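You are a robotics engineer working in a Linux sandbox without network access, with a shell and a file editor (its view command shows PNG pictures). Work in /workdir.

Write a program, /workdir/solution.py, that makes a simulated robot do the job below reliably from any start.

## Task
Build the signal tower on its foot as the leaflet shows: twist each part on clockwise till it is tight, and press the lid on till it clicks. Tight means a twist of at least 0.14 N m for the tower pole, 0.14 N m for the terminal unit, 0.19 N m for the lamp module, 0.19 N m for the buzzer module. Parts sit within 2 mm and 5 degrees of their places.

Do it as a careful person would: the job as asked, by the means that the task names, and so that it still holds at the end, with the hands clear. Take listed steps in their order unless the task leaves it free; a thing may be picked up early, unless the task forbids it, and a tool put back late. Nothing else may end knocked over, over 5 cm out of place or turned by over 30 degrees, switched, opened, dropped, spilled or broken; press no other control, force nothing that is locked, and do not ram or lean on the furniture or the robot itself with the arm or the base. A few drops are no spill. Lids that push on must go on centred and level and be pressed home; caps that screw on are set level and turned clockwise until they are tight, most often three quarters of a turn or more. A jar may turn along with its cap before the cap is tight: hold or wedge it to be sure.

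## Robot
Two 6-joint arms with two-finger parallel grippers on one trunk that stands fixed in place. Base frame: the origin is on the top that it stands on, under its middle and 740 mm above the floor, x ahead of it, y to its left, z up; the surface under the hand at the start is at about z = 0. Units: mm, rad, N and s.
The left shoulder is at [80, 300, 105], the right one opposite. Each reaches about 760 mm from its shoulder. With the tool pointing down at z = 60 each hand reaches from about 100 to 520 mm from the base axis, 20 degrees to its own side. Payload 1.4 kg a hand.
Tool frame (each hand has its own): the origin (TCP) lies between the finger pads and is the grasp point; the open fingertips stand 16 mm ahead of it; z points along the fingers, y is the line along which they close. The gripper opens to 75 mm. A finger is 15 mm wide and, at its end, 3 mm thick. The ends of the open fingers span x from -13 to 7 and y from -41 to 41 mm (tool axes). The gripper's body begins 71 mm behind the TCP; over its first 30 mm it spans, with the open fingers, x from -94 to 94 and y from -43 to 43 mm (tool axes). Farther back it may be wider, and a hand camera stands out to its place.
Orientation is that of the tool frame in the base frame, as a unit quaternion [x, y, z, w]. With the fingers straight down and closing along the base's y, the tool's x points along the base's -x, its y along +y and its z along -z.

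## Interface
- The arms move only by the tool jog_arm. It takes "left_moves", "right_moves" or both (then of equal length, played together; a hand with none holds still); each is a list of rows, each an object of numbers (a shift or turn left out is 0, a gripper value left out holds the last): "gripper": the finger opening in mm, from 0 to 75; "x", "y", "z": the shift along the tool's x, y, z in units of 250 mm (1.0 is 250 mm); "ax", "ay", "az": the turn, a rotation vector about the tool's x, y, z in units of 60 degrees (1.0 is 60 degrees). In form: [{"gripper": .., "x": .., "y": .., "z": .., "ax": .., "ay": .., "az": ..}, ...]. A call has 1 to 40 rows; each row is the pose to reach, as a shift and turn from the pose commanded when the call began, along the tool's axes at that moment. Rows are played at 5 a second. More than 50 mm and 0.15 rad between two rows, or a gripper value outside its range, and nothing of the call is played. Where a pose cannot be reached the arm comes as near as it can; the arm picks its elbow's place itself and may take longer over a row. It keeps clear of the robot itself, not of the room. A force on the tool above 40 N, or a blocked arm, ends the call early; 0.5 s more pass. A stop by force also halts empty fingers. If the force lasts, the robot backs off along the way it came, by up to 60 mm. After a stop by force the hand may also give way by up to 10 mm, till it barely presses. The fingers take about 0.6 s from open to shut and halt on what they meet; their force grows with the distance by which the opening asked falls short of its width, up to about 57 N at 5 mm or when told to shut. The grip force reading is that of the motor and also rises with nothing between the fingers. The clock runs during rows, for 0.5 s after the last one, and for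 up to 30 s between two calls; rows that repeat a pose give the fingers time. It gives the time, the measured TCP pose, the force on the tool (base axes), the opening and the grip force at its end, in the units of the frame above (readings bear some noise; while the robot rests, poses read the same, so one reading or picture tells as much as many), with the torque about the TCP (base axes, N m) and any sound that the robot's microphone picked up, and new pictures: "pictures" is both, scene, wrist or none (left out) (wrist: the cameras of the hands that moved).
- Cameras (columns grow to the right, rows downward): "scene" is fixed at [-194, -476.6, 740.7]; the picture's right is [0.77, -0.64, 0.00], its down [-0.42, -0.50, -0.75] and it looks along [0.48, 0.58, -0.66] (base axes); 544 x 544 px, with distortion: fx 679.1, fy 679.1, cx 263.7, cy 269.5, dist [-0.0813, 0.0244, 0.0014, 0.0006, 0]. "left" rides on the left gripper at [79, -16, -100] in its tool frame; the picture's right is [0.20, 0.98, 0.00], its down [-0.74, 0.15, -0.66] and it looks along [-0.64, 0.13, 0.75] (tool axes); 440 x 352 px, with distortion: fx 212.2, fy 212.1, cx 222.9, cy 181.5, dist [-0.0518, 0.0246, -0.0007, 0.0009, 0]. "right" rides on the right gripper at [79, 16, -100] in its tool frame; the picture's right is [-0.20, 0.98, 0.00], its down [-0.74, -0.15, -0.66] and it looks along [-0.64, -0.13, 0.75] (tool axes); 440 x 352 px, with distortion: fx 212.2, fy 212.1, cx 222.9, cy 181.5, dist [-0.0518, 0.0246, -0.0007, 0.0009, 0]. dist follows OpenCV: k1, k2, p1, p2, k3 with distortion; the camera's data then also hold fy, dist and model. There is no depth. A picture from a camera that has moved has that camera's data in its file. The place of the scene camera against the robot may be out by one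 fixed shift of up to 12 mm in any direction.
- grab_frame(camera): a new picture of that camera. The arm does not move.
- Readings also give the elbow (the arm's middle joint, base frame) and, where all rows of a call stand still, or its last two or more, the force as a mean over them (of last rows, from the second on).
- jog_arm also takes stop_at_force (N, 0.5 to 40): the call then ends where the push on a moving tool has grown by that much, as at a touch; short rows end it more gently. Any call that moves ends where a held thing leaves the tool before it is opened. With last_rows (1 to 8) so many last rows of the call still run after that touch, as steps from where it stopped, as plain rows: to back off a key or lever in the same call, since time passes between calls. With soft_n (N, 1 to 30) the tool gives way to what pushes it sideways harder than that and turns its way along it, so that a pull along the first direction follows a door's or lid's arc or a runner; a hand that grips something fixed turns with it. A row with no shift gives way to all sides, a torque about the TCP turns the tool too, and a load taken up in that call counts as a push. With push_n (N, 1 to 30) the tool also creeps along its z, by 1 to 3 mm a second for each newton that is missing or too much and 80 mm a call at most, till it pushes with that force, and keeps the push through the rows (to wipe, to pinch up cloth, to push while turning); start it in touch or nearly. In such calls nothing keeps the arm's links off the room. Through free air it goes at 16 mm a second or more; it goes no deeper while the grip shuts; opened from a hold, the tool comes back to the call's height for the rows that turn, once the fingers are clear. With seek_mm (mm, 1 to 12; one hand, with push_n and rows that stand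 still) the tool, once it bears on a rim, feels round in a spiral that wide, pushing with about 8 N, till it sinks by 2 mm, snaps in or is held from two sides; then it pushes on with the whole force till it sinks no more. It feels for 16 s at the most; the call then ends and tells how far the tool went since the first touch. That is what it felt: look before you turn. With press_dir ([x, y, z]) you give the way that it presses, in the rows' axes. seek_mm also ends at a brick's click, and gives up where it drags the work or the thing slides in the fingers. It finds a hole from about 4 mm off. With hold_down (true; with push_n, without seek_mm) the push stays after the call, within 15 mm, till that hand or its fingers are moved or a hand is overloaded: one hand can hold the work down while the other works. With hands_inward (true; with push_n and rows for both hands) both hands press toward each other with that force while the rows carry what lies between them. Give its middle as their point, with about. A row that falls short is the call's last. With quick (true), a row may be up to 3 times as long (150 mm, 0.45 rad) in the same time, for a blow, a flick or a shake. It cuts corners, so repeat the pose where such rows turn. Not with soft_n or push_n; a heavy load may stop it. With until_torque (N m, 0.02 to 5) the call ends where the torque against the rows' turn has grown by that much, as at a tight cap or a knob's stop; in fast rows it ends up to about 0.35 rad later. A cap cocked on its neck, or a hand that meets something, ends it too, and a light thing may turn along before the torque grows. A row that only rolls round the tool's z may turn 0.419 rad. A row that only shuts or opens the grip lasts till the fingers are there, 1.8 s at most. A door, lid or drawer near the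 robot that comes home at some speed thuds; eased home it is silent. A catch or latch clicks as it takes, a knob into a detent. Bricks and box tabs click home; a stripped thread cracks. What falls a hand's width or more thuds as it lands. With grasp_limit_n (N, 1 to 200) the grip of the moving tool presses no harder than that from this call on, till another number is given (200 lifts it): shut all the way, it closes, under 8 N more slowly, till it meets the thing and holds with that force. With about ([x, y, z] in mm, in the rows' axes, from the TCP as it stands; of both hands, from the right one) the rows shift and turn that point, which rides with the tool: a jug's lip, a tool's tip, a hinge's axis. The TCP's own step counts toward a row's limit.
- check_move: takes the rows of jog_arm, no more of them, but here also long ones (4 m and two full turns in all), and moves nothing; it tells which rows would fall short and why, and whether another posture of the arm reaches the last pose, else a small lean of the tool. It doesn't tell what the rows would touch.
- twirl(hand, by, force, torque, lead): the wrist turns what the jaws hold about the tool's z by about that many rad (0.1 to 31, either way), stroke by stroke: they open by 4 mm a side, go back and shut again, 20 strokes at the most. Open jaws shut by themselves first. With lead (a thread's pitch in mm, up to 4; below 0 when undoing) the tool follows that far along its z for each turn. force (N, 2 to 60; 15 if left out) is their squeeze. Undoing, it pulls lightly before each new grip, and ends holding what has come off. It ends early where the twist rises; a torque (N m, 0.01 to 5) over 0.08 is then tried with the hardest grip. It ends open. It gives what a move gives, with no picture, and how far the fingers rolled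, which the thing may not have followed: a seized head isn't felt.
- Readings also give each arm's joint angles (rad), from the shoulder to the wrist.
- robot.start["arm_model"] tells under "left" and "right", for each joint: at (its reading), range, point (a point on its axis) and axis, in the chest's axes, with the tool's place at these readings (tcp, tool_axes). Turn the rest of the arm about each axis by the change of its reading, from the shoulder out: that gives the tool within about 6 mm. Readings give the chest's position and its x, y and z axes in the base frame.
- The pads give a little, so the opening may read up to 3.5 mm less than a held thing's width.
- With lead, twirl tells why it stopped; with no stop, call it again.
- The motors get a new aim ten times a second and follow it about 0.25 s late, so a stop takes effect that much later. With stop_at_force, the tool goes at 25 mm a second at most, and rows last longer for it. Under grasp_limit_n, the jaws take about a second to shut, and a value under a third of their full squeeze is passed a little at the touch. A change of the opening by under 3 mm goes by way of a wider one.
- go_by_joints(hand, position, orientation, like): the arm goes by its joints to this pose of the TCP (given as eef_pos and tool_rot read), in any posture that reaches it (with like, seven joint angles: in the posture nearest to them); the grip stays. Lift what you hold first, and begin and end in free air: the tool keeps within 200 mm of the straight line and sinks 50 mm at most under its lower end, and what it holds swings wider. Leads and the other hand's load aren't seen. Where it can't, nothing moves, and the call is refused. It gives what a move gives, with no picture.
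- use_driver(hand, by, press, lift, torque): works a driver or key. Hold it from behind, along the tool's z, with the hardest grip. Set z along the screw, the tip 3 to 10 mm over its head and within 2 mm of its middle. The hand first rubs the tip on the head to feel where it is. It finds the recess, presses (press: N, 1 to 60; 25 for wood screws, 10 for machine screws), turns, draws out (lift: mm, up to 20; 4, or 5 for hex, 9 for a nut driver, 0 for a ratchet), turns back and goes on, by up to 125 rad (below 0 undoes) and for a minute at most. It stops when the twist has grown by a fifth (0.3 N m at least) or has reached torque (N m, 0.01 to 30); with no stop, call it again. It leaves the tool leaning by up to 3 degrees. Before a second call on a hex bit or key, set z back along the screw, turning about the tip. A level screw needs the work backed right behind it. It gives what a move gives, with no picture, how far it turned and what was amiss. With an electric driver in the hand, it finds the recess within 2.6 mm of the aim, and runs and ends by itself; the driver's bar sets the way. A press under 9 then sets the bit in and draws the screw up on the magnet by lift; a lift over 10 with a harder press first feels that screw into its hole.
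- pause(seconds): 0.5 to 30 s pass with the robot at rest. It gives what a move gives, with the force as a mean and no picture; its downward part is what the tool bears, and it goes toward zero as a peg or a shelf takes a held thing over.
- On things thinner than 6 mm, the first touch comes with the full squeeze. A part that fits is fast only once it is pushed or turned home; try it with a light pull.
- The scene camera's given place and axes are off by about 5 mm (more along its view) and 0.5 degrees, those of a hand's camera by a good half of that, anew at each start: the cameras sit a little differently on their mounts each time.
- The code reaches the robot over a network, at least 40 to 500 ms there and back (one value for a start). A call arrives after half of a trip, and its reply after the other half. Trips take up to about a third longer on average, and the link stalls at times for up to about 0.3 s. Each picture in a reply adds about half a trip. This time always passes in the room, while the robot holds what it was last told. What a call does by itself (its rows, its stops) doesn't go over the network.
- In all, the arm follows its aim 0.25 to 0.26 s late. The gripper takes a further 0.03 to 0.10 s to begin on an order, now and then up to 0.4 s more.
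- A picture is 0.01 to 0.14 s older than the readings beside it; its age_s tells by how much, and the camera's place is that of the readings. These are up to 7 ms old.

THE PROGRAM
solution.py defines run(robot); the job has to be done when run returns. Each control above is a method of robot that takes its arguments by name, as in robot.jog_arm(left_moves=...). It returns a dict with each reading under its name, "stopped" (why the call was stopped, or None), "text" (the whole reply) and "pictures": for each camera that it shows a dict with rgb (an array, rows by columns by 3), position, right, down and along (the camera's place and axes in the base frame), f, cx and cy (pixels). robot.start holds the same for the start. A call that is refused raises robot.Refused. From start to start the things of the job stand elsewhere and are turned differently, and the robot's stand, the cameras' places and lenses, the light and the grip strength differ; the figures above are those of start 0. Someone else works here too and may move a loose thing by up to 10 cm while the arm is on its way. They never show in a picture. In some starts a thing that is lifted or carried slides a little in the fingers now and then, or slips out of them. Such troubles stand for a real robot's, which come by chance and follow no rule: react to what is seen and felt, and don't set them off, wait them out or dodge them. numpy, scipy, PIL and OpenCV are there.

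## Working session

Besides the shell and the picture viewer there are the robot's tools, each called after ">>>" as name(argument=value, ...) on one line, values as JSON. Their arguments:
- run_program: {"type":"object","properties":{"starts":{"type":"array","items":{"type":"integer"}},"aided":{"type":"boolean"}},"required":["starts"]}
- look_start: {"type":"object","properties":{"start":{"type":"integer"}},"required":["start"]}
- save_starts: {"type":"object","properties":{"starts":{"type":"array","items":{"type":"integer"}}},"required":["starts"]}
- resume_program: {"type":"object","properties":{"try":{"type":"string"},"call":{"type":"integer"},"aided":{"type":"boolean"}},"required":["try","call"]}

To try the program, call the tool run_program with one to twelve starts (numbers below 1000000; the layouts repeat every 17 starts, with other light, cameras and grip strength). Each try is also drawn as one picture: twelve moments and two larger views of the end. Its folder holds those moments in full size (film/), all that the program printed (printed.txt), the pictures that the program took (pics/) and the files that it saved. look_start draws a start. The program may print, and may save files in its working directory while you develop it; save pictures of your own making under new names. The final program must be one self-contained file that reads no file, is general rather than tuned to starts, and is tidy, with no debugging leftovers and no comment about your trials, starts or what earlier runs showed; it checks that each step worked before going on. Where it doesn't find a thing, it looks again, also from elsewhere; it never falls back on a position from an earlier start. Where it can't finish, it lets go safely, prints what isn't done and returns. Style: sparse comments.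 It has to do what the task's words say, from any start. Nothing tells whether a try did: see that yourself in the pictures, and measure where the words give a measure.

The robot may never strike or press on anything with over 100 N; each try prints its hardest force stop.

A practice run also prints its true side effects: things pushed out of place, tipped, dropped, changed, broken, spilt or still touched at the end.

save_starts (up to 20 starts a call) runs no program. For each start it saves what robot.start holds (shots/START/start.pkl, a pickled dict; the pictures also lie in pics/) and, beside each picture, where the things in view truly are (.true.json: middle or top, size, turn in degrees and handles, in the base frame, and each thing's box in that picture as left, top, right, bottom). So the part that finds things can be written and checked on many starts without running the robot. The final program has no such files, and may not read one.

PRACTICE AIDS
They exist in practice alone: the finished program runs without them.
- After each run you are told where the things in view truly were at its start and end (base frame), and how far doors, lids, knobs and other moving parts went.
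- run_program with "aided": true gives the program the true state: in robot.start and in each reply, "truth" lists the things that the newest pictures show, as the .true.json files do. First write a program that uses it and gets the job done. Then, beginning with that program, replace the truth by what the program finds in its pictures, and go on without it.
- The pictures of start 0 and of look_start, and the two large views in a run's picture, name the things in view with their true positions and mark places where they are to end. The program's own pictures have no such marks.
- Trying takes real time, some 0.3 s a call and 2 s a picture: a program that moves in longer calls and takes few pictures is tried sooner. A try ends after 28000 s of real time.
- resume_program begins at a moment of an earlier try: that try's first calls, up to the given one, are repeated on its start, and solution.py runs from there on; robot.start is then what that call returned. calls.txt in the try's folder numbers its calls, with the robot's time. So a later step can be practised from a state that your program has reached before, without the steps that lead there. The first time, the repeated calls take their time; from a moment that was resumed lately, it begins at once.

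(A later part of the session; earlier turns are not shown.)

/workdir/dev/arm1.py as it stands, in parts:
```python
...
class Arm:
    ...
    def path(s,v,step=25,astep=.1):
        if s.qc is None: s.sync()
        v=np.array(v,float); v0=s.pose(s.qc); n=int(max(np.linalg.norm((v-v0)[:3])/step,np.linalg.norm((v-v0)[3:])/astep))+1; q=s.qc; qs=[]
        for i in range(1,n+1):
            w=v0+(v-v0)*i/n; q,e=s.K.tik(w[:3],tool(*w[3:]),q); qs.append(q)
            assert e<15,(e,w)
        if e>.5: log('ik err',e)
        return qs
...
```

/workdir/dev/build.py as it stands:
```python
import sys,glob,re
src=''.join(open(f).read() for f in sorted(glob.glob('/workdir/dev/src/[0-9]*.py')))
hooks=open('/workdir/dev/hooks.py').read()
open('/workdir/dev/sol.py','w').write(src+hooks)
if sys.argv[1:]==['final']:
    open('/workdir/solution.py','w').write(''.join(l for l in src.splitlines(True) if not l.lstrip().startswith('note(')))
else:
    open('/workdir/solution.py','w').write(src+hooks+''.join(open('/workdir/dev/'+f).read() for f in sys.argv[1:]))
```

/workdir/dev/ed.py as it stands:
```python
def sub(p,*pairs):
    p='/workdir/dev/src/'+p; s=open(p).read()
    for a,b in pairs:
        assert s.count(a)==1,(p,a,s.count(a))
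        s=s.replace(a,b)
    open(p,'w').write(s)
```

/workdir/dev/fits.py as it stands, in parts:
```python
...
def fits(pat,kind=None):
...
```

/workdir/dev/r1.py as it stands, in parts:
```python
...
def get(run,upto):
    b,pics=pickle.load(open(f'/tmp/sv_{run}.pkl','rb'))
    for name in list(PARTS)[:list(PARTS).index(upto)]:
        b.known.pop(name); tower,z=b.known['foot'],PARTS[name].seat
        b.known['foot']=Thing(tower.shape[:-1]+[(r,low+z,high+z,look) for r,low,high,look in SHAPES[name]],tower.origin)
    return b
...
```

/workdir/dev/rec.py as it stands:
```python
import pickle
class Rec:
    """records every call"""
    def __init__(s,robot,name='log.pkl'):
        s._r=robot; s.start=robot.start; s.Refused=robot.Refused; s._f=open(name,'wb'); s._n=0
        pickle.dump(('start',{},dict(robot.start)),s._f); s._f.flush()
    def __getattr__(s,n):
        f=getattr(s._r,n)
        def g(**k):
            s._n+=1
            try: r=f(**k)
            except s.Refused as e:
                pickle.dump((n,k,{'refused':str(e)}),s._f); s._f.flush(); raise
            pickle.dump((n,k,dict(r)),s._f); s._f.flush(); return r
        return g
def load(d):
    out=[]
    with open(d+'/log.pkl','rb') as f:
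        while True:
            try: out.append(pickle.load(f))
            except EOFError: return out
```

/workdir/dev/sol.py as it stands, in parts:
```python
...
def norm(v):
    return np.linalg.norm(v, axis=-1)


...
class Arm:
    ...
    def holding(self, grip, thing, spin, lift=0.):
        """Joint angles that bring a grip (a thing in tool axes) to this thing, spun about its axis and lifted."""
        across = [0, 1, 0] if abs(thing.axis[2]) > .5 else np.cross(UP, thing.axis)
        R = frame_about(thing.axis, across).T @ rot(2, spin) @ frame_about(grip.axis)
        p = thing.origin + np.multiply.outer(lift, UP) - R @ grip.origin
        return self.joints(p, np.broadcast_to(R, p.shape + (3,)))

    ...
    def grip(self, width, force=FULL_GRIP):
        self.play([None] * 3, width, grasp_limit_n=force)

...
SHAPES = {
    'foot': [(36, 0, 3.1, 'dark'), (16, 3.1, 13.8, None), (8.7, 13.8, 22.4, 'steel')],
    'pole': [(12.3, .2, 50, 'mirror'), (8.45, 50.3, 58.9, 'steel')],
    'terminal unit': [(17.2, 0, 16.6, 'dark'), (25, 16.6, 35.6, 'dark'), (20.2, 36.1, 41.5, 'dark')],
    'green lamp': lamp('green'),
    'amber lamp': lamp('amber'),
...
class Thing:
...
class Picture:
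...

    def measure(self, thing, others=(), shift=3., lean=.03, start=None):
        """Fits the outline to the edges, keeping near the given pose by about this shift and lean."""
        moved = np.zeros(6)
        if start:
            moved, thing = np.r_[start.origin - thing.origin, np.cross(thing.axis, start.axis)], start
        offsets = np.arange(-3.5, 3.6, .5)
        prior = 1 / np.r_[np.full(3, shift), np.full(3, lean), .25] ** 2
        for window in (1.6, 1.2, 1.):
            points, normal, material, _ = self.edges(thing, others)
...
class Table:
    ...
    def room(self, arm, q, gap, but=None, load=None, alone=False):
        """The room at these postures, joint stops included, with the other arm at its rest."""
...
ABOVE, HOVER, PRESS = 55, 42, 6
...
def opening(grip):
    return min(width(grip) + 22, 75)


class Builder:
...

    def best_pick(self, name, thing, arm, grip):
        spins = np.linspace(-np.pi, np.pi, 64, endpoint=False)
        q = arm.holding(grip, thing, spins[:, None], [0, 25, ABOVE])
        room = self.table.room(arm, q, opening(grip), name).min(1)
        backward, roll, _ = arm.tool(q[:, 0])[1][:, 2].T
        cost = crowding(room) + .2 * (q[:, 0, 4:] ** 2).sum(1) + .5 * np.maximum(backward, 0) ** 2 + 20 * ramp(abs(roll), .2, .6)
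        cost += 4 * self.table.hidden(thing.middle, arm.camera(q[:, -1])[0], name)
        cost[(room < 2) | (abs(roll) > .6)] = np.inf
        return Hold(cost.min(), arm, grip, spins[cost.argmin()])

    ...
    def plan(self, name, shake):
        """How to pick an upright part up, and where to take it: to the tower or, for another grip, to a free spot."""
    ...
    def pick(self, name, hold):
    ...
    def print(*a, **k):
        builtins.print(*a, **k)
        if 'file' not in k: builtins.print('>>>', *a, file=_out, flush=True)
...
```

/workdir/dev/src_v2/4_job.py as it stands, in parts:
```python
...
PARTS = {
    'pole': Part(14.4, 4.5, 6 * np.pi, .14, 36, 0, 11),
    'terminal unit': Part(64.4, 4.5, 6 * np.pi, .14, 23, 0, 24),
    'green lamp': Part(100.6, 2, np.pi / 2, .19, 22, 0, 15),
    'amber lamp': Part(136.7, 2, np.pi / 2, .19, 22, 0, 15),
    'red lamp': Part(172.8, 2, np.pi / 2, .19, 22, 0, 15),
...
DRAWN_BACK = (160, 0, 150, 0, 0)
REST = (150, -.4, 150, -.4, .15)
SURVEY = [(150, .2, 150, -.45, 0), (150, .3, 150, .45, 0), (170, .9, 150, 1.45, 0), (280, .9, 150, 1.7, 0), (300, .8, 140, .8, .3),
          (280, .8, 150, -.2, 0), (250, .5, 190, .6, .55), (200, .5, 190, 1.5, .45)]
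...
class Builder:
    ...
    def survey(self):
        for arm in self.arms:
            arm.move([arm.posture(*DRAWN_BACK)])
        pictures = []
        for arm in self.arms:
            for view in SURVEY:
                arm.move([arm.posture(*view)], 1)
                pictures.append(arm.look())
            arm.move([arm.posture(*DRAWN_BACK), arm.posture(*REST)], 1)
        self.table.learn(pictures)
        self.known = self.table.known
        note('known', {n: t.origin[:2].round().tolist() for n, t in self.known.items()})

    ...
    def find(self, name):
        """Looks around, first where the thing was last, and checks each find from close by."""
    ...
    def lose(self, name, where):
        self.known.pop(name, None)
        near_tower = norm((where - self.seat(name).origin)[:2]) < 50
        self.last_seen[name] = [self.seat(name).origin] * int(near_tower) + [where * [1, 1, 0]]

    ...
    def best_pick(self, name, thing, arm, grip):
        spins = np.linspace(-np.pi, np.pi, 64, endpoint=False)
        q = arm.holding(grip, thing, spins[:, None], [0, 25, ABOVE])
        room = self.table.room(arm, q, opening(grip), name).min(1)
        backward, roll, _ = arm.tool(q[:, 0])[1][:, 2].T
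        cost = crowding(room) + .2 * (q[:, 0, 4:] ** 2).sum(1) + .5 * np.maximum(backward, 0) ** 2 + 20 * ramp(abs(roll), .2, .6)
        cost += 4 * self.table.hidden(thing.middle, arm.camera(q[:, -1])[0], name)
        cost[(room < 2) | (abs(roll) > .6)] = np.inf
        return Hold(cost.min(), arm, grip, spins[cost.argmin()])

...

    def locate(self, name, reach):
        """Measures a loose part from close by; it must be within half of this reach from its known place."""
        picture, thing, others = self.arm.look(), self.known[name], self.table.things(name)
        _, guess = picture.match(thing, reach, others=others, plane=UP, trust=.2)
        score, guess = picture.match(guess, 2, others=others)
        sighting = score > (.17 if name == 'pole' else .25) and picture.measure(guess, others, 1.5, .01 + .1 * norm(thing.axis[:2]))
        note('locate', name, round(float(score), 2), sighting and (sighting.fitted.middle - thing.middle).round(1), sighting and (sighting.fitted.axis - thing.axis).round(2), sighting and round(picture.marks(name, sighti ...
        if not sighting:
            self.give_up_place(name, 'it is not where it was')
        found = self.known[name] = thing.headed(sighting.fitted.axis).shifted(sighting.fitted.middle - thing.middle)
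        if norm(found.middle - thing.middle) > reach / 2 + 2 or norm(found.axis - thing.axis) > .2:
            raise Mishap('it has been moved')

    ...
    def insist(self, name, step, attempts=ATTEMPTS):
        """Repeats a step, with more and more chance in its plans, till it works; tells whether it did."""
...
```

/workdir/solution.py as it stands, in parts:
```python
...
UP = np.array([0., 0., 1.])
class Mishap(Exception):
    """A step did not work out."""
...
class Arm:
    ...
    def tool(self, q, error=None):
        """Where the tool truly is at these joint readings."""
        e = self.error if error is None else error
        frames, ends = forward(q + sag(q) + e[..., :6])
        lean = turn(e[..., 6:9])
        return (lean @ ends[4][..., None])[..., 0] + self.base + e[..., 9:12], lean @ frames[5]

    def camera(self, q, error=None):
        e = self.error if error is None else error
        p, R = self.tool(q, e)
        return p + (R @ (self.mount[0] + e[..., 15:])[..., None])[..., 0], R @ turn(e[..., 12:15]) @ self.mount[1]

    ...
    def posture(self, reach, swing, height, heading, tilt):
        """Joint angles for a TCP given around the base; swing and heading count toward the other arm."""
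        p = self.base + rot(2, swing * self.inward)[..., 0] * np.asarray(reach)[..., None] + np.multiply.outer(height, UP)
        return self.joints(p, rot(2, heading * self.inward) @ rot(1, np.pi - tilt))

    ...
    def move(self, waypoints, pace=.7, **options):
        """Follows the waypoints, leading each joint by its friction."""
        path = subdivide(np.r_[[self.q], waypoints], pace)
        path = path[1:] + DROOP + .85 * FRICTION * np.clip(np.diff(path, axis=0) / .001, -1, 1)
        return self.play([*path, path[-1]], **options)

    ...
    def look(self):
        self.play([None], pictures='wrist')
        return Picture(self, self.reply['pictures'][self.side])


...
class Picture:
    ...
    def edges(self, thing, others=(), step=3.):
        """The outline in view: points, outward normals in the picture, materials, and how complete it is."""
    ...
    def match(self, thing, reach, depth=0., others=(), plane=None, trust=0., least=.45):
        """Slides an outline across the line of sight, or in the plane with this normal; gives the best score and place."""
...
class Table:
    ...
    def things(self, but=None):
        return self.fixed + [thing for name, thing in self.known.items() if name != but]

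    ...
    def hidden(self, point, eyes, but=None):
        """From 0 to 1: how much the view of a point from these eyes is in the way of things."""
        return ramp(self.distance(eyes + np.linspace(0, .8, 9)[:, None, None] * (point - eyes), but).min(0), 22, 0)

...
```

View /workdir/dev/v.png

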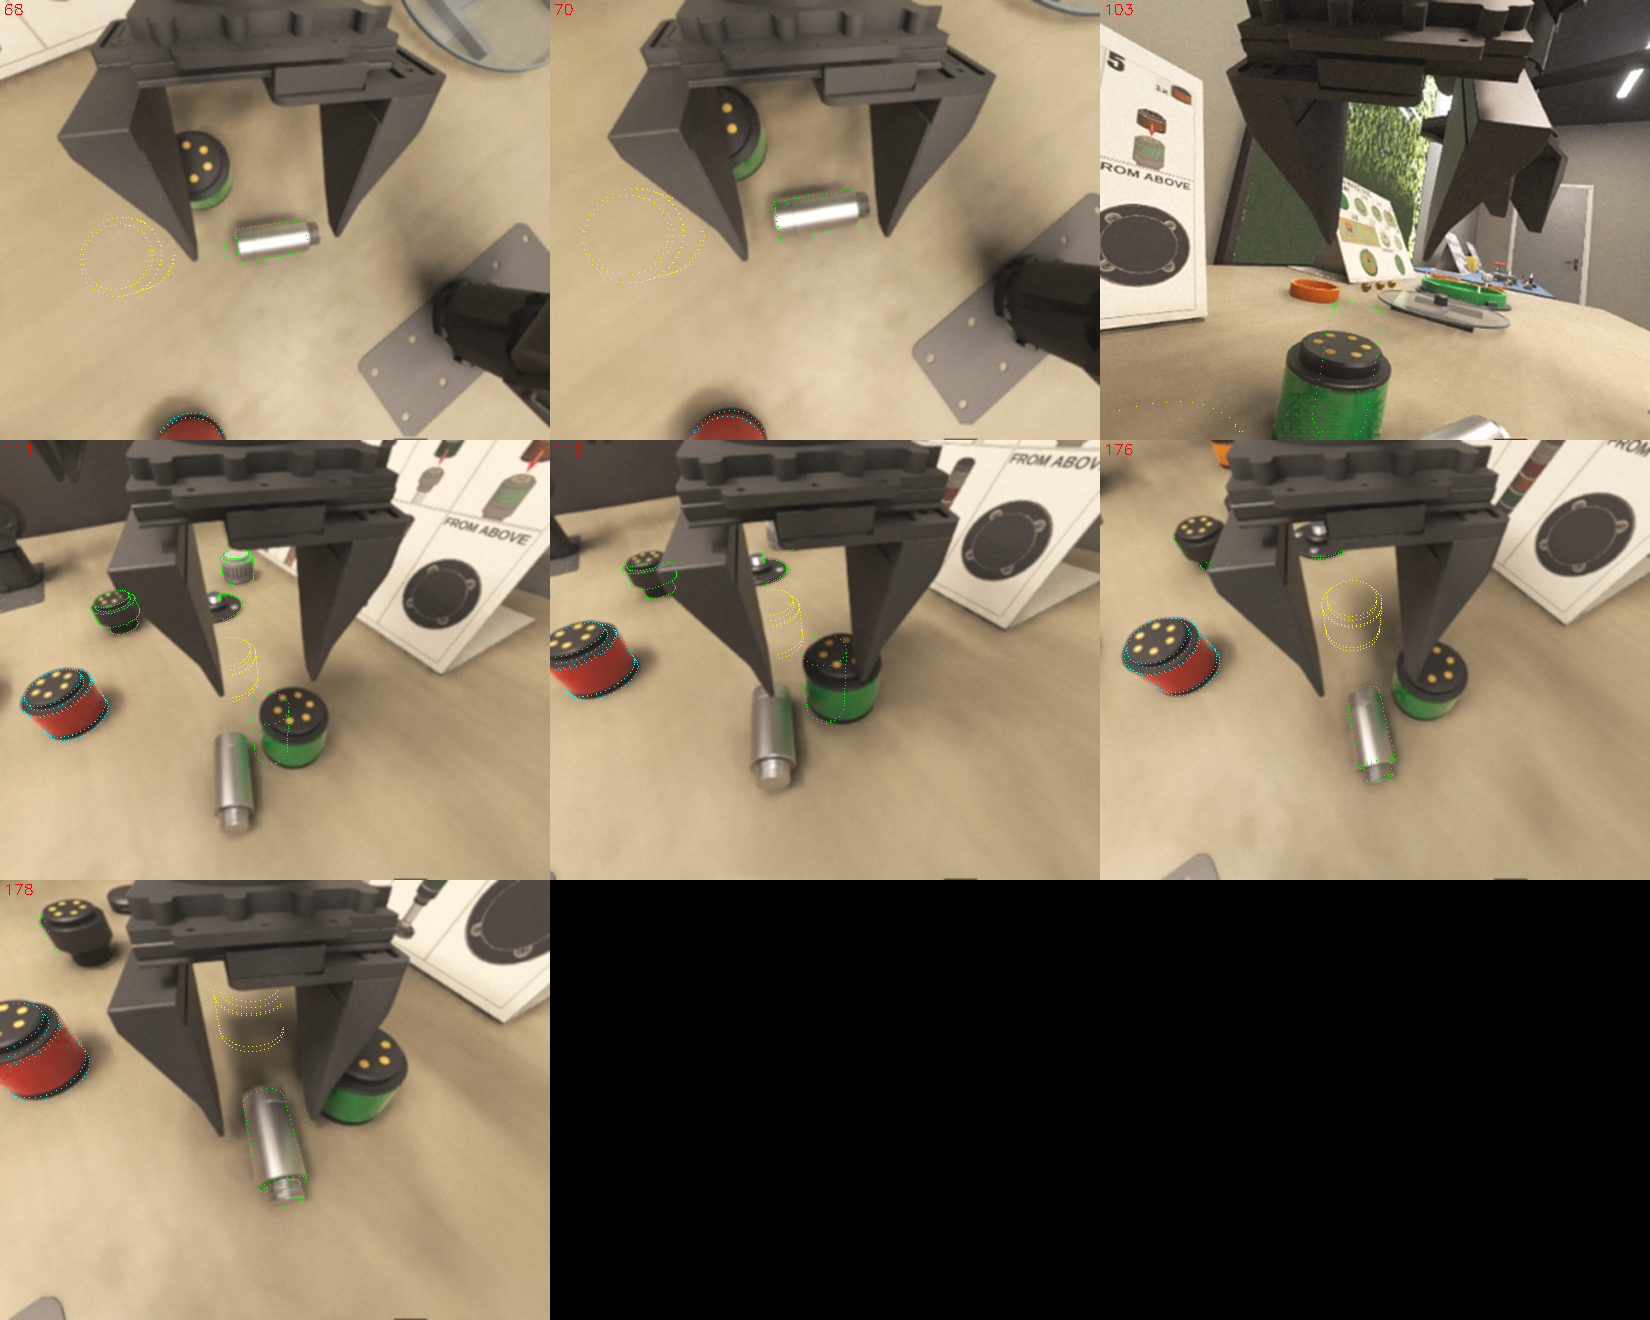

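```bash
cd /workdir; cat > dev/m1.py <<'E'
import sys,glob; sys.path.insert(0,'/workdir/dev')
from rec import load
import numpy as np
for d in sorted(sum([glob.glob('/workdir/runs/'+p) for p in sys.argv[1:]],[])):
    try: L=load(d)
    except Exception as e: continue
    seen=[]
    P=lambda r:[t for t in r.get('truth',[]) if t['name'] in('lamp module','tower pole','tower lid','buzzer module','terminal unit')]
    for i,(n,k,r) in enumerate(L):
        if 'refused' in r: continue
        for t in P(r):
            c=np.array(t['centre'])
            if c[2]>31 : continue
            if not any(nm==t['name'] and np.linalg.norm(c-p)<12 for nm,p in seen):
                same=[p for nm,p in seen if nm==t['name']]
                seen.append((t['name'],c))
                if len(same)>=(3 if 'lamp' in t['name'] else 1):
                    tcp=min((np.array(r[s+'_eef_pos']) for s in('left','right')),key=lambda p:np.linalg.norm(p-c))
                    old=min(same,key=lambda p:np.linalg.norm(p-c))
                    if t['tilt']==0 and np.linalg.norm(old-c)<105: print(d[-11:],i,t['name'],old,c,'tcp',tcp.round(), 'picks',[l.split()[0]+l.split()[2] for l in open(d+'/notes.txt') if ' plan ' in l])
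E
python3 dev/m1.py '04[023]_*' | cut -c1-260
```

```text
/040_start4 291 lamp module [ 254. -162.   21.] [ 259. -144.   27.] tcp [ 258. -144.   27.] picks ['[38]pole', '[131]terminal', '[203]green', '[238]amber', '[304]amber', '[341]red', '[376]buzzer', '[414]lid']
040_start43 358 tower lid [ 412. -106.    8.] [ 387. -154.    8.] tcp [ 406. -109.   73.] picks ['[38]pole', '[123]terminal', '[193]green', '[229]amber', '[261]red', '[314]buzzer', '[356]lid', '[370]lid', '[544]lid', '[738]lid']
040_start43 359 tower lid [ 387. -154.    8.] [ 377. -173.    8.] tcp [ 408. -109.   74.] picks ['[38]pole', '[123]terminal', '[193]green', '[229]amber', '[261]red', '[314]buzzer', '[356]lid', '[370]lid', '[544]lid', '[738]lid']
040_start44 120 terminal unit [50. 99. 21.] [147. 122.  21.] tcp [45. 97. 82.] picks ['[38]pole', '[119]terminal', '[132]terminal', '[188]green', '[223]amber', '[254]red', '[286]buzzer', '[316]lid', '[340]lid']
/042_start2 280 lamp module [197. 101.  21.] [118. 127.  21.] tcp [189. 108.  85.] picks ['[40]pole', '[131]terminal', '[202]green', '[243]amber', '[277]red', '[294]red', '[333]buzzer', '[367]lid']
042_start49 110 lamp module [288. -70.  21.] [340. -85.  21.] tcp [ 196. -358.  151.] picks ['[40]pole', '[109]terminal', '[191]green', '[206]green', '[236]amber', '[271]red', '[306]buzzer', '[338]lid']
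043_start54 108 terminal unit [184.  54.  21.] [108. 111.  21.] tcp [184.  49.  80.] picks ['[40]pole', '[105]terminal', '[120]terminal', '[234]green', '[271]amber', '[310]red', '[345]buzzer', '[388]lid']
043_start55 336 tower lid [319. -10.   8.] [296. -68.   8.] tcp [314. -12.  79.] picks ['[40]pole', '[125]terminal', '[188]green', '[230]amber', '[257]red', '[299]buzzer', '[333]lid', '[348]lid']
043_start60 158 lamp module [292.  39.  21.] [193.  53.  21.] tcp [314. 136.  92.] picks ['[40]pole', '[126]terminal', '[203]green', '[238]amber', '[253]amber', '[291]red', '[334]buzzer', '[376]lid']
043_start61 121 terminal unit [50. 99. 21.] [ -3. 157.  21.] tcp [45. 98. 82.] picks ['[40]pole', '[120]terminal', '[133]terminal', '[195]green', '[223]amber', '[258]red', '[299]buzzer', '[329]lid']
```

```bash
cd /workdir; python3 dev/build.py >/dev/null; cp dev/final_v2.py solution.py; cat > dev/m2.py <<'E'
from fits import *
import collections
key={'pole': 'tower pole', 'lid': 'tower lid', 'buzzer': 'buzzer module'}
R=[]
for pat in sys.argv[1:]:
  for f in fits(pat,'look'):
    p=f['p']
    if f['name'] not in f['known']: continue
    if norm((p.tool[0]-f['known'][f['name']].middle)[:2])>25: continue
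    for n,t in f['known'].items():
        if n in('foot',f['name']): continue
        others=[o for m,o in f['known'].items() if m!=n]
        share=p.edges(t,others,5.)[3]
        if share<.45: continue
        s,g=p.match(t,12,others=others,plane=UP,trust=.2); s,g=p.match(g,3,others=others)
        T=[x for x in f['TT'] if x['name']==key.get(n,'lamp module' if 'lamp' in n else n)]
        d=min([norm((x['centre']-t.middle)[:2]) for x in T],default=-1)
        R.append((f['run'],f['n'],n,share,norm(t.middle-p.eye),s,d,p.tool[0][2]))
pickle.dump(R,open('/tmp/m2.pkl','wb'))
for r in sorted(R,key=lambda r:r[5])[:45]: print(r[:3],np.round(r[3:],2))
print(len(R)); print([ (r[:3],np.round(r[3:],2).tolist()) for r in R if r[6]>18 or r[6]<0][:30])
E
cd dev; time python3 m2.py '04[23]_*'
```

```text
('042_start49', 210, 'amber lamp') [  0.47 324.78   0.     0.68  28.19]
('043_start54', 124, 'green lamp') [  0.48 389.48   0.     1.92  29.5 ]
('043_start57', 43, 'lid') [  0.48 509.13   0.    11.76  91.37]
('042_start49', 113, 'green lamp') [  0.45 168.3    0.17  53.96  76.46]
('043_start56', 201, 'buzzer') [  0.48 247.07   0.37   5.68  77.57]
('043_start52', 44, 'buzzer') [  0.48 118.41   0.37   1.95  39.6 ]
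('043_start61', 199, 'red lamp') [  0.81 198.8    0.43   0.78  28.71]
('043_start54', 109, 'buzzer') [  1.   283.43   0.46   1.77  76.64]
('043_start63', 109, 'buzzer') [  0.61 261.92   0.46   5.95  79.34]
('042_start43', 225, 'buzzer') [  0.5  313.88   0.46  16.92  77.72]
('043_start58', 133, 'red lamp') [  0.63 391.89   0.49   1.34  78.73]
('042_start50', 326, 'lid') [ 0.52 62.37  0.51  4.89 29.46]
('043_start58', 135, 'buzzer') [  0.74 274.75   0.52   1.88  32.18]
('043_start57', 45, 'buzzer') [  1.   173.94   0.53  13.8   44.6 ]
('043_start58', 135, 'red lamp') [  0.72 372.46   0.53   1.34  32.18]
('042_start50', 208, 'buzzer') [  0.54 324.2    0.54   5.33  74.16]
('043_start63', 45, 'terminal unit') [  1.   143.92   0.54   4.94  45.21]
('042_start43', 312, 'lid') [  0.52 141.38   0.55  12.07  76.33]
('043_start54', 109, 'lid') [  0.58 178.78   0.55   1.4   76.64]
('043_start57', 43, 'buzzer') [  1.   209.87   0.55  13.8   91.37]
('043_start59', 42, 'buzzer') [  1.   288.13   0.55   4.95  91.41]
('043_start54', 122, 'red lamp') [  1.   292.6    0.56   0.68  79.05]
('043_start59', 44, 'buzzer') [  0.59 261.2    0.56   4.95  44.41]
('043_start63', 43, 'terminal unit') [  1.   186.28   0.57   4.94  92.82]
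('043_start63', 43, 'buzzer') [  0.66 236.64   0.57   5.95  92.82]
('043_start61', 122, 'buzzer') [  0.77 343.75   0.58   1.77  77.88]
('043_start54', 109, 'green lamp') [  1.   320.32   0.59   1.92  76.64]
('043_start56', 105, 'green lamp') [  1.   284.88   0.59   3.81  76.96]
('043_start60', 45, 'red lamp') [  0.72 330.24   0.59  13.24  45.13]
('043_start54', 109, 'red lamp') [  1.   247.63   0.6    0.68  76.64]
('043_start61', 197, 'red lamp') [  1.   211.85   0.6    0.78  73.49]
('042_start43', 45, 'red lamp') [  0.81 333.23   0.6   13.07  45.76]
('043_start63', 45, 'buzzer') [  0.59 205.63   0.6    5.95  45.21]
('042_start50', 210, 'amber lamp') [  1.   251.43   0.61   4.38  27.18]
('042_start2', 281, 'buzzer') [  1.   368.7    0.61   5.74  74.76]
('043_start59', 111, 'amber lamp') [  0.57 224.14   0.61   7.14  78.04]
('043_start62', 111, 'amber lamp') [  0.53 253.29   0.62   2.7   78.19]
('043_start58', 133, 'buzzer') [  1.   297.41   0.62   1.88  78.73]
('043_start54', 124, 'red lamp') [  0.88 279.08   0.62   0.68  29.5 ]
('043_start56', 43, 'red lamp') [  0.46 273.46   0.62   4.14  94.86]
('042_start2', 300, 'buzzer') [  1.   372.6    0.63   5.74  30.87]
('043_start62', 179, 'lid') [  1.   190.73   0.63   2.34  75.38]
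('043_start53', 43, 'terminal unit') [  0.87 190.15   0.63   5.57  93.31]
('043_start56', 45, 'green lamp') [  1.   220.11   0.63   3.81  46.3 ]
('043_start60', 128, 'green lamp') [  0.51 204.01   0.63  14.82  78.16]
142
[(('042_start49', 113, 'green lamp'), [0.45, 168.3, 0.17, 53.96, 76.46])]
real	0m6.738s
user	0m3.427s
sys	0m1.008s
```

```bash
cd /workdir/dev; cat r1.py | head -30; python3 - <<'E'
from ed import sub
sub('4_job.py',
("""        cost += 4 * self.table.hidden(thing.middle, arm.camera(q[:, -1])[0], name)
""","""        cost += 4 * np.maximum(*(self.table.hidden(thing.middle, arm.camera(q[:, i])[0], name) for i in (0, -1)))
"""),
("""        picture, thing, others = self.arm.look(), self.known[name], self.table.things(name)
        _, guess""","""        picture, thing, others = self.arm.look(), self.known[name], self.table.things(name)
        self.check_neighbours(name, picture)
        _, guess"""),
("""    def locate(self, name, reach):""","""    def check_neighbours(self, name, picture):
        \"\"\"Another part that has left its place may now be in the way, so it is looked for first.\"\"\"
        for other in PARTS:
            thing = other != name and self.known.get(other)
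            if thing and 0 < picture.match(thing, 12, others=self.table.things(other), least=.6)[0] < .25:
                self.lose(other, thing.middle)
                self.insist(other, lambda _: self.find(other), 1)
                raise Mishap(f'the {other} has been moved')

    def locate(self, name, reach):"""),
("""        for arm in self.arms:
            arm.move([arm.posture(*DRAWN_BACK)])
        pictures = []
        for arm in self.arms:
            for view in SURVEY:
                arm.move([arm.posture(*view)], 1)
                pictures.append(arm.look())
            arm.move([arm.posture(*DRAWN_BACK), arm.posture(*REST)], 1)
""","""        def visit(arm, postures, pace):
            self.insist('survey', lambda _: arm.move([arm.posture(*posture) for posture in postures], pace), 1)

        for arm in self.arms:
            visit(arm, [DRAWN_BACK], .7)
        pictures = []
        for arm in self.arms:
            for view in SURVEY:
                visit(arm, [view], 1)
                pictures.append(arm.look())
            visit(arm, [DRAWN_BACK, REST], 1)
"""))
E
cat > m2.py <<'E'
from fits import *
key={'pole': 'tower pole', 'lid': 'tower lid', 'buzzer': 'buzzer module'}
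R=[]
for pat in sys.argv[1:]:
  for f in fits(pat,'look'):
    p=f['p']
    if f['name'] not in f['known']: continue
    if norm((p.tool[0]-f['known'][f['name']].middle)[:2])>35: continue
    for n,t in f['known'].items():
        if n in('foot',f['name']): continue
        others=[o for m,o in f['known'].items() if m!=n]
        s,g=p.match(t,12,others=others,least=.6)
        if not s: continue
        T=[x for x in f['TT'] or [] if x['name']==key.get(n,'lamp module' if 'lamp' in n else n)]
        d=min([norm((x['centre']-t.middle)[:2]) for x in T],default=-1)
        R.append((f['run'],f['n'],n,p.edges(t,others,5.)[3],norm(t.middle-p.eye),s,d,p.tool[0][2]))
for r in sorted(R,key=lambda r:r[5])[:32]: print(r[:3],np.round(r[3:],2))
print(len(R)); print([ (r[:3],np.round(r[3:],2).tolist()) for r in R if r[6]>20 or r[6]<0][:20])
E
cd ..; python3 dev/build.py; cp dev/final_v2.py solution.py; cd dev; ls ../runs/*/fits.pkl | wc -l; time python3 m2.py '03[5-9]_*' '04[0-5]_*'
```

```text
import sys,pickle,time; sys.path.insert(0,'/workdir/dev')
import sol; from sol import *
sol.note=lambda *a,**k: None
def get(run,upto):
    b,pics=pickle.load(open(f'/tmp/sv_{run}.pkl','rb'))
    for name in list(PARTS)[:list(PARTS).index(upto)]:
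        b.known.pop(name); tower,z=b.known['foot'],PARTS[name].seat
        b.known['foot']=Thing(tower.shape[:-1]+[(r,low+z,high+z,look) for r,low,high,look in SHAPES[name]],tower.origin)
    return b
def attempt(b,name,thing):
    b.known[name]=thing
    try:
        h=b.plan_rescue(name,0); return f"{h.arm.side[0]} cost {h.cost:.1f} {'ends' if by_ends(h.grip) else 'free' if top_freedom(h.grip) else 'any'} spin {h.spin:.2f} ang {np.arctan2(-h.grip.axis[0],-h.grip.axis[2]):.2f}"
    except Mishap: return None
if __name__=='__main__':
  for run,name,p,ax in [('044_start64','terminal unit',(268,123),(.5,.8,.37)),('044_start65','terminal unit',(472,151),(0,0,1)),('044_start65','terminal unit',(472,151),(0,0,-1)),('044_start69','pole',(486,356),(.8,-.6,0)),('044_start70','red lamp',(151,666),(0,0,1))]:
    b=get(run,name); t0=time.time(); print(run,name,attempt(b,name,resting(name,np.array(p),unit(np.array(ax,float)))),round(time.time()-t0,1))
  rng=np.random.default_rng(0)
  for run in ('044_start64','044_start69'):
    for name in ('pole','amber lamp'):
        out=[]
        for k in range(30):
            b=get(run,name); b.known.pop(name)
            a=rng.uniform(0,2*np.pi); d=np.array([np.cos(a),np.sin(a),0]); th=resting(name,b.known['foot'].origin+rng.normal(0,80,3),np.cross(UP,d))
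            def gap(t): return b.table.distance(np.concatenate(t.rims())*[1,1,0]+[0,0,12]).min()
            if gap(th)<5: continue
            while gap(th)>4 and th.middle[0]>-40: th=th.shifted(3*d)
            if th.middle[0]<=-40: continue
            r=attempt(b,name,th); out.append((r.split()[3] if r else 'X')+str(th.middle[:2].round().astype(int).tolist())*(not r))
        print(run,name,' '.join(out))
78Traceback (most recent call last):
  File "/workdir/dev/m2.py", line 12, in <module>
    s,g=p.match(t,12,others=others,least=.6)
        ~~~~~~~^^^^^^^^^^^^^^^^^^^^^^^^^^^^^
  File "/workdir/dev/sol.py", line 482, in match
    points, normal, material, share = self.edges(thing, others, 5.)
                                      ~~~~~~~~~~^^^^^^^^^^^^^^^^^^^
  File "/workdir/dev/sol.py", line 444, in edges
    points, tangent, inward, material = thing.outline(self.eye, step)
                                        ~~~~~~~~~~~~~^^^^^^^^^^^^^^^^
  File "/workdir/dev/sol.py", line 372, in outline
    points, out, tangent, inward, material = map(np.concatenate, zip(*edges))
    ^^^^^^^^^^^^^^^^^^^^^^^^^^^^^^^^^^^^^^
ValueError: not enough values to unpack (expected 5, got 0)

real	0m3.430s
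user	0m1.721s
sys	0m0.486s
```

```bash
cd /workdir/dev; sed -i "s/if n in('foot',f\['name'\]): continue/if n not in PARTS or n==f['name']: continue/" m2.py; time python3 m2.py '03[5-9]_*' '04[0-5]_*'
```

```text
Traceback (most recent call last):
  File "/workdir/dev/m2.py", line 12, in <module>
    s,g=p.match(t,12,others=others,least=.6)
        ~~~~~~~^^^^^^^^^^^^^^^^^^^^^^^^^^^^^
  File "/workdir/dev/sol.py", line 482, in match
    points, normal, material, share = self.edges(thing, others, 5.)
                                      ~~~~~~~~~~^^^^^^^^^^^^^^^^^^^
  File "/workdir/dev/sol.py", line 444, in edges
    points, tangent, inward, material = thing.outline(self.eye, step)
                                        ~~~~~~~~~~~~~^^^^^^^^^^^^^^^^
  File "/workdir/dev/sol.py", line 372, in outline
    points, out, tangent, inward, material = map(np.concatenate, zip(*edges))
    ^^^^^^^^^^^^^^^^^^^^^^^^^^^^^^^^^^^^^^
ValueError: not enough values to unpack (expected 5, got 0)

real	0m1.411s
user	0m1.519s
sys	0m0.092s
```

```bash
cd /workdir/dev; grep -n "None)\]" src/*.py; sed -i "s/if n not in PARTS or n==f\['name'\]: continue/if n not in PARTS or n==f['name'] or len(t.shape)<2: continue/" m2.py; time python3 m2.py '03[5-9]_*' '04[0-5]_*'
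```

```text
src/2_see.py:16:    'lid': [(24.9, 0, 11.5, 'dark'), (17, 11.5, 14.5, None)],
src/3_table.py:31:        self.fixed = [Thing([(45, 0, 90, None)], [0, 0, 0]), Thing([(28, 0, 600, None)], [-15, 0, 0])]
src/3_table.py:32:        self.fixed += [Thing([(65, 0, 150, None)], arm.base) for arm in arms]
src/4_job.py:204:        options = [(pick_cost[i] + arc_cost[i], picks[i], arcs[i], None)]
('044_start69', 372, 'buzzer') [  0.91 307.44   0.    90.48 177.6 ]
('044_start69', 274, 'buzzer') [  1.   220.36   0.    90.48 135.68]
('045_start71', 68, 'green lamp') [  1.   206.04   0.02  71.8   78.26]
('045_start71', 70, 'green lamp') [  1.   181.05   0.03  69.23  48.49]
('045_start71', 114, 'green lamp') [  0.68 254.16   0.03  83.52 102.67]
('044_start71', 669, 'green lamp') [  1.   264.99   0.06  58.16 135.76]
('044_start71', 681, 'green lamp') [ 0.81 95.03  0.07 59.38 55.37]
('045_start71', 176, 'green lamp') [  1.   232.62   0.08  83.72  79.39]
('045_start71', 178, 'green lamp') [  0.88 199.4    0.16  85.4   30.15]
('039_start40', 48, 'red lamp') [  1.   394.97   0.18 189.8  139.74]
('044_start71', 71, 'green lamp') [  1.   246.05   0.18  58.16  78.89]
('044_start69', 263, 'buzzer') [ 0.82 85.96  0.21 87.39 29.13]
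('044_start71', 78, 'green lamp') [  1.   241.14   0.24  58.16  77.19]
('045_start64', 302, 'buzzer') [  0.86 135.08   0.33   4.91  79.42]
('044_start71', 73, 'green lamp') [  1.   229.84   0.35  58.16  28.46]
('043_start54', 109, 'buzzer') [  1.   283.43   0.39   1.77  76.64]
('038_start3', 117, 'buzzer') [ 0.8  68.42  0.39  0.63 41.95]
('043_start61', 199, 'red lamp') [  0.81 198.8    0.4    0.78  28.71]
('044_start71', 80, 'green lamp') [  0.91 227.63   0.4   58.16  28.34]
('038_start3', 125, 'buzzer') [ 0.73 75.77  0.4   0.63 42.47]
('040_start48', 40, 'buzzer') [  0.84 423.62   0.41   8.37  91.58]
('044_start71', 312, 'buzzer') [  1.   220.16   0.41   1.51  43.39]
('045_start64', 304, 'buzzer') [  1.   100.82   0.41   4.91  32.55]
('044_start71', 681, 'lid') [  1.   307.07   0.42   1.24  55.37]
('044_start71', 310, 'buzzer') [  1.   243.81   0.44   1.51  89.03]
('040_start46', 104, 'buzzer') [  0.67 263.77   0.44   6.31  83.23]
('044_start71', 129, 'buzzer') [  1.   242.48   0.45   1.51  90.06]
('036_start6', 42, 'buzzer') [  1.   167.83   0.45  13.78  45.43]
('036_start6', 40, 'buzzer') [  1.   202.76   0.46  13.78  92.48]
('045_start72', 168, 'buzzer') [  0.86 224.65   0.46   3.41  80.18]
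('043_start63', 109, 'buzzer') [  0.61 261.92   0.46   5.95  79.34]
('043_start58', 133, 'red lamp') [  0.63 391.89   0.47   1.34  78.73]
481
[(('039_start40', 48, 'red lamp'), [1.0, 394.97, 0.18, 189.8, 139.74]), (('044_start69', 263, 'buzzer'), [0.82, 85.96, 0.21, 87.39, 29.13]), (('044_start69', 274, 'buzzer'), [1.0, 220.36, 0.0, 90.48, 135.68]), (('044_start69', 372, 'buzzer'), [0.91, 307.44, 0.0, 90.48, 177.6]), (('044_start71', 71, 'green lamp'), [1.0, 246.05, 0.18, 58.16, 78.89]), (('044_start71', 73, 'green lamp'), [1.0, 229.84, 0.35, 58.16, 28.46]), (('044_start71', 78, 'green lamp'), [1.0, 241.14, 0.24, 58.16, 77.19]), (('044_start71', 80, 'green lamp'), [0.91, 227.63, 0.4, 58.16, 28.34]), (('044_start71', 669, 'green lamp'), [1.0, 264.99, 0.06, 58.16, 135.76]), (('044_start71', 681, 'green lamp'), [0.81, 95.03, 0.07, 59.38, 55.37]), (('045_start71', 68, 'green lamp'), [1.0, 206.04, 0.02, 71.8, 78.26]), (('045_start71', 70, 'green lamp'), [1.0, 181.05, 0.03, 69.23, 48.49]), (('045_start71', 114, 'green lamp'), [0.68, 254.16, 0.03, 83.52, 102.67]), (('045_start71', 176, 'green lamp'), [1.0, 232.62, 0.08, 83.72, 79.39]), (('045_start71', 178, 'green lamp'), [0.88, 199.4, 0.16, 85.4, 30.15])]
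real	0m16.574s
user	0m9.121s
sys	0m2.772s
```

```bash
cd /workdir/dev; python3 - <<'E'
from ed import sub
sub('4_job.py',
("""            thing = other != name and self.known.get(other)
            if thing and 0 < picture.match(thing, 12, others=self.table.things(other), least=.6)[0] < .25:
                self.lose(other, thing.middle)
""","""            if other != name and other in self.known and picture.lacks(self.known[other], self.table.things(other)):
                self.lose(other, self.known[other].middle)
"""))
sub('2_see.py',
("""    def measure(self, thing, others=(), shift=3.""","""    def lacks(self, thing, others):
        \"\"\"Whether a thing's place is in plain view and empty.\"\"\"
        return self.edges(thing, others, 5.)[3] > .6 and self.match(thing, 12, others=others)[0] < .25

    def measure(self, thing, others=(), shift=3."""))
E
cd ..; python3 dev/build.py; cp dev/final_v2.py solution.py; cd dev; sed -i "s/if not s: continue/if p.edges(t,others,5.)[3]<=.6: continue/; s/\[:32\]/[:22]/; s/^print(len(R)).*/print(len(R))/" m2.py; python3 m2.py '03[5-9]_*' '04[0-5]_*'
cat > m3.py <<'E'
import sys,pickle,glob,copy; sys.path.insert(0,'/workdir/dev')
import sol; from sol import *
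import inspect,textwrap
sol.note=lambda *a,**k: None
new=Builder.best_pick
src=textwrap.dedent(inspect.getsource(new)).replace('for i in (0, -1)','for i in (-1, -1)'); ns={}; exec(src,sol.__dict__,ns); old=ns['best_pick']
n=c=0
for f in sorted(glob.glob('/tmp/sv_04[03]*.pkl'))[:17]:
    b,pics=pickle.load(open(f,'rb'))
    for name in PARTS:
        out=[]
        for fn in (old,new):
            Builder.best_pick=fn; pick,place,spot=b.plan(name,0)
            q=pick.arm.holding(pick.grip,b.known[name],pick.spin,np.array([0,25,ABOVE]))
            out.append((pick.arm.side,round(float(np.arcsin(-pick.grip.axis[0])),2),round(float(pick.spin),2),round(float(b.table.room(pick.arm,q,opening(pick.grip),name).min())),round(float(place.cost),1),bool(spot),b.table.hidden(b.known[name].middle,pick.arm.camera(q[::2])[0],name).round(1).tolist()))
        n+=1
        if out[0]!=out[1]: c+=1; print(f[-12:-4],name,*out)
        b.known.pop(name); tower,z=b.known['foot'],PARTS[name].seat
        b.known['foot']=Thing(tower.shape[:-1]+[(r,low+z,high+z,look) for r,low,high,look in SHAPES[name]],tower.origin)
print(c,n)
E
ls /tmp/sv_* | tr '\n' ' '; time python3 m3.py
```

```text
('044_start69', 372, 'buzzer') [  0.91 307.44   0.    90.48 177.6 ]
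('044_start69', 274, 'buzzer') [  1.   220.36   0.    90.48 135.68]
('045_start71', 68, 'green lamp') [  1.   206.04   0.02  71.8   78.26]
('045_start71', 70, 'green lamp') [  1.   181.05   0.03  69.23  48.49]
('045_start71', 114, 'green lamp') [  0.68 254.16   0.03  83.52 102.67]
('044_start71', 669, 'green lamp') [  1.   264.99   0.06  58.16 135.76]
('044_start71', 681, 'green lamp') [ 0.81 95.03  0.07 59.38 55.37]
('045_start71', 176, 'green lamp') [  1.   232.62   0.08  83.72  79.39]
('045_start71', 178, 'green lamp') [  0.88 199.4    0.16  85.4   30.15]
('039_start40', 48, 'red lamp') [  1.   394.97   0.18 189.8  139.74]
('044_start71', 71, 'green lamp') [  1.   246.05   0.18  58.16  78.89]
('044_start69', 263, 'buzzer') [ 0.82 85.96  0.21 87.39 29.13]
('044_start71', 78, 'green lamp') [  1.   241.14   0.24  58.16  77.19]
('045_start64', 302, 'buzzer') [  0.86 135.08   0.33   4.91  79.42]
('044_start71', 73, 'green lamp') [  1.   229.84   0.35  58.16  28.46]
('043_start54', 109, 'buzzer') [  1.   283.43   0.39   1.77  76.64]
('038_start3', 117, 'buzzer') [ 0.8  68.42  0.39  0.63 41.95]
('043_start61', 199, 'red lamp') [  0.81 198.8    0.4    0.78  28.71]
('044_start71', 80, 'green lamp') [  0.91 227.63   0.4   58.16  28.34]
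('038_start3', 125, 'buzzer') [ 0.73 75.77  0.4   0.63 42.47]
('040_start48', 40, 'buzzer') [  0.84 423.62   0.41   8.37  91.58]
('044_start71', 312, 'buzzer') [  1.   220.16   0.41   1.51  43.39]
475
/tmp/sv_021_start17.pkl /tmp/sv_021_start18.pkl /tmp/sv_021_start19.pkl /tmp/sv_021_start20.pkl /tmp/sv_021_start21.pkl /tmp/sv_021_start22.pkl /tmp/sv_021_start23.pkl /tmp/sv_021_start24.pkl /tmp/sv_021_start25.pkl /tmp/sv_021_start26.pkl /tmp/sv_021_start27.pkl /tmp/sv_021_start28.pkl /tmp/sv_022_start29.pkl /tmp/sv_022_start30.pkl /tmp/sv_022_start31.pkl /tmp/sv_022_start32.pkl /tmp/sv_022_start33.pkl /tmp/sv_036_start10.pkl /tmp/sv_036_start16.pkl /tmp/sv_036_start2.pkl /tmp/sv_036_start6.pkl /tmp/sv_036_start8.pkl /tmp/sv_036_start9.pkl /tmp/sv_037_start0.pkl /tmp/sv_037_start12.pkl /tmp/sv_037_start14.pkl /tmp/sv_037_start3.pkl /tmp/sv_038_start12.pkl /tmp/sv_038_start3.pkl /tmp/sv_039_start30.pkl /tmp/sv_039_start35.pkl /tmp/sv_039_start36.pkl /tmp/sv_039_start38.pkl /tmp/sv_039_start39.pkl /tmp/sv_039_start40.pkl /tmp/sv_039_start41.pkl /tmp/sv_039_start42.pkl /tmp/sv_043_start56.pkl /tmp/sv_043_start62.pkl /tmp/sv_044_start64.pkl /tmp/sv_044_start65.pkl /tmp/sv_044_start66.pkl /tmp/sv_044_start67.pkl /tmp/sv_044_start68.pkl /tmp/sv_044_start69.pkl /tmp/sv_044_start70.pkl /tmp/sv_044_start71.pkl _start62 terminal unit ('right', 0.0, -0.39, 15, 2.2, False, [0.4, 0.0]) ('right', 0.0, -0.59, 15, 2.2, False, [0.0, 0.0])
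1 14
real	0m7.584s
user	0m7.574s
sys	0m0.156s
```

```bash
cd /workdir; python3 dev/build.py c5.py
```

```text
(no output)
```

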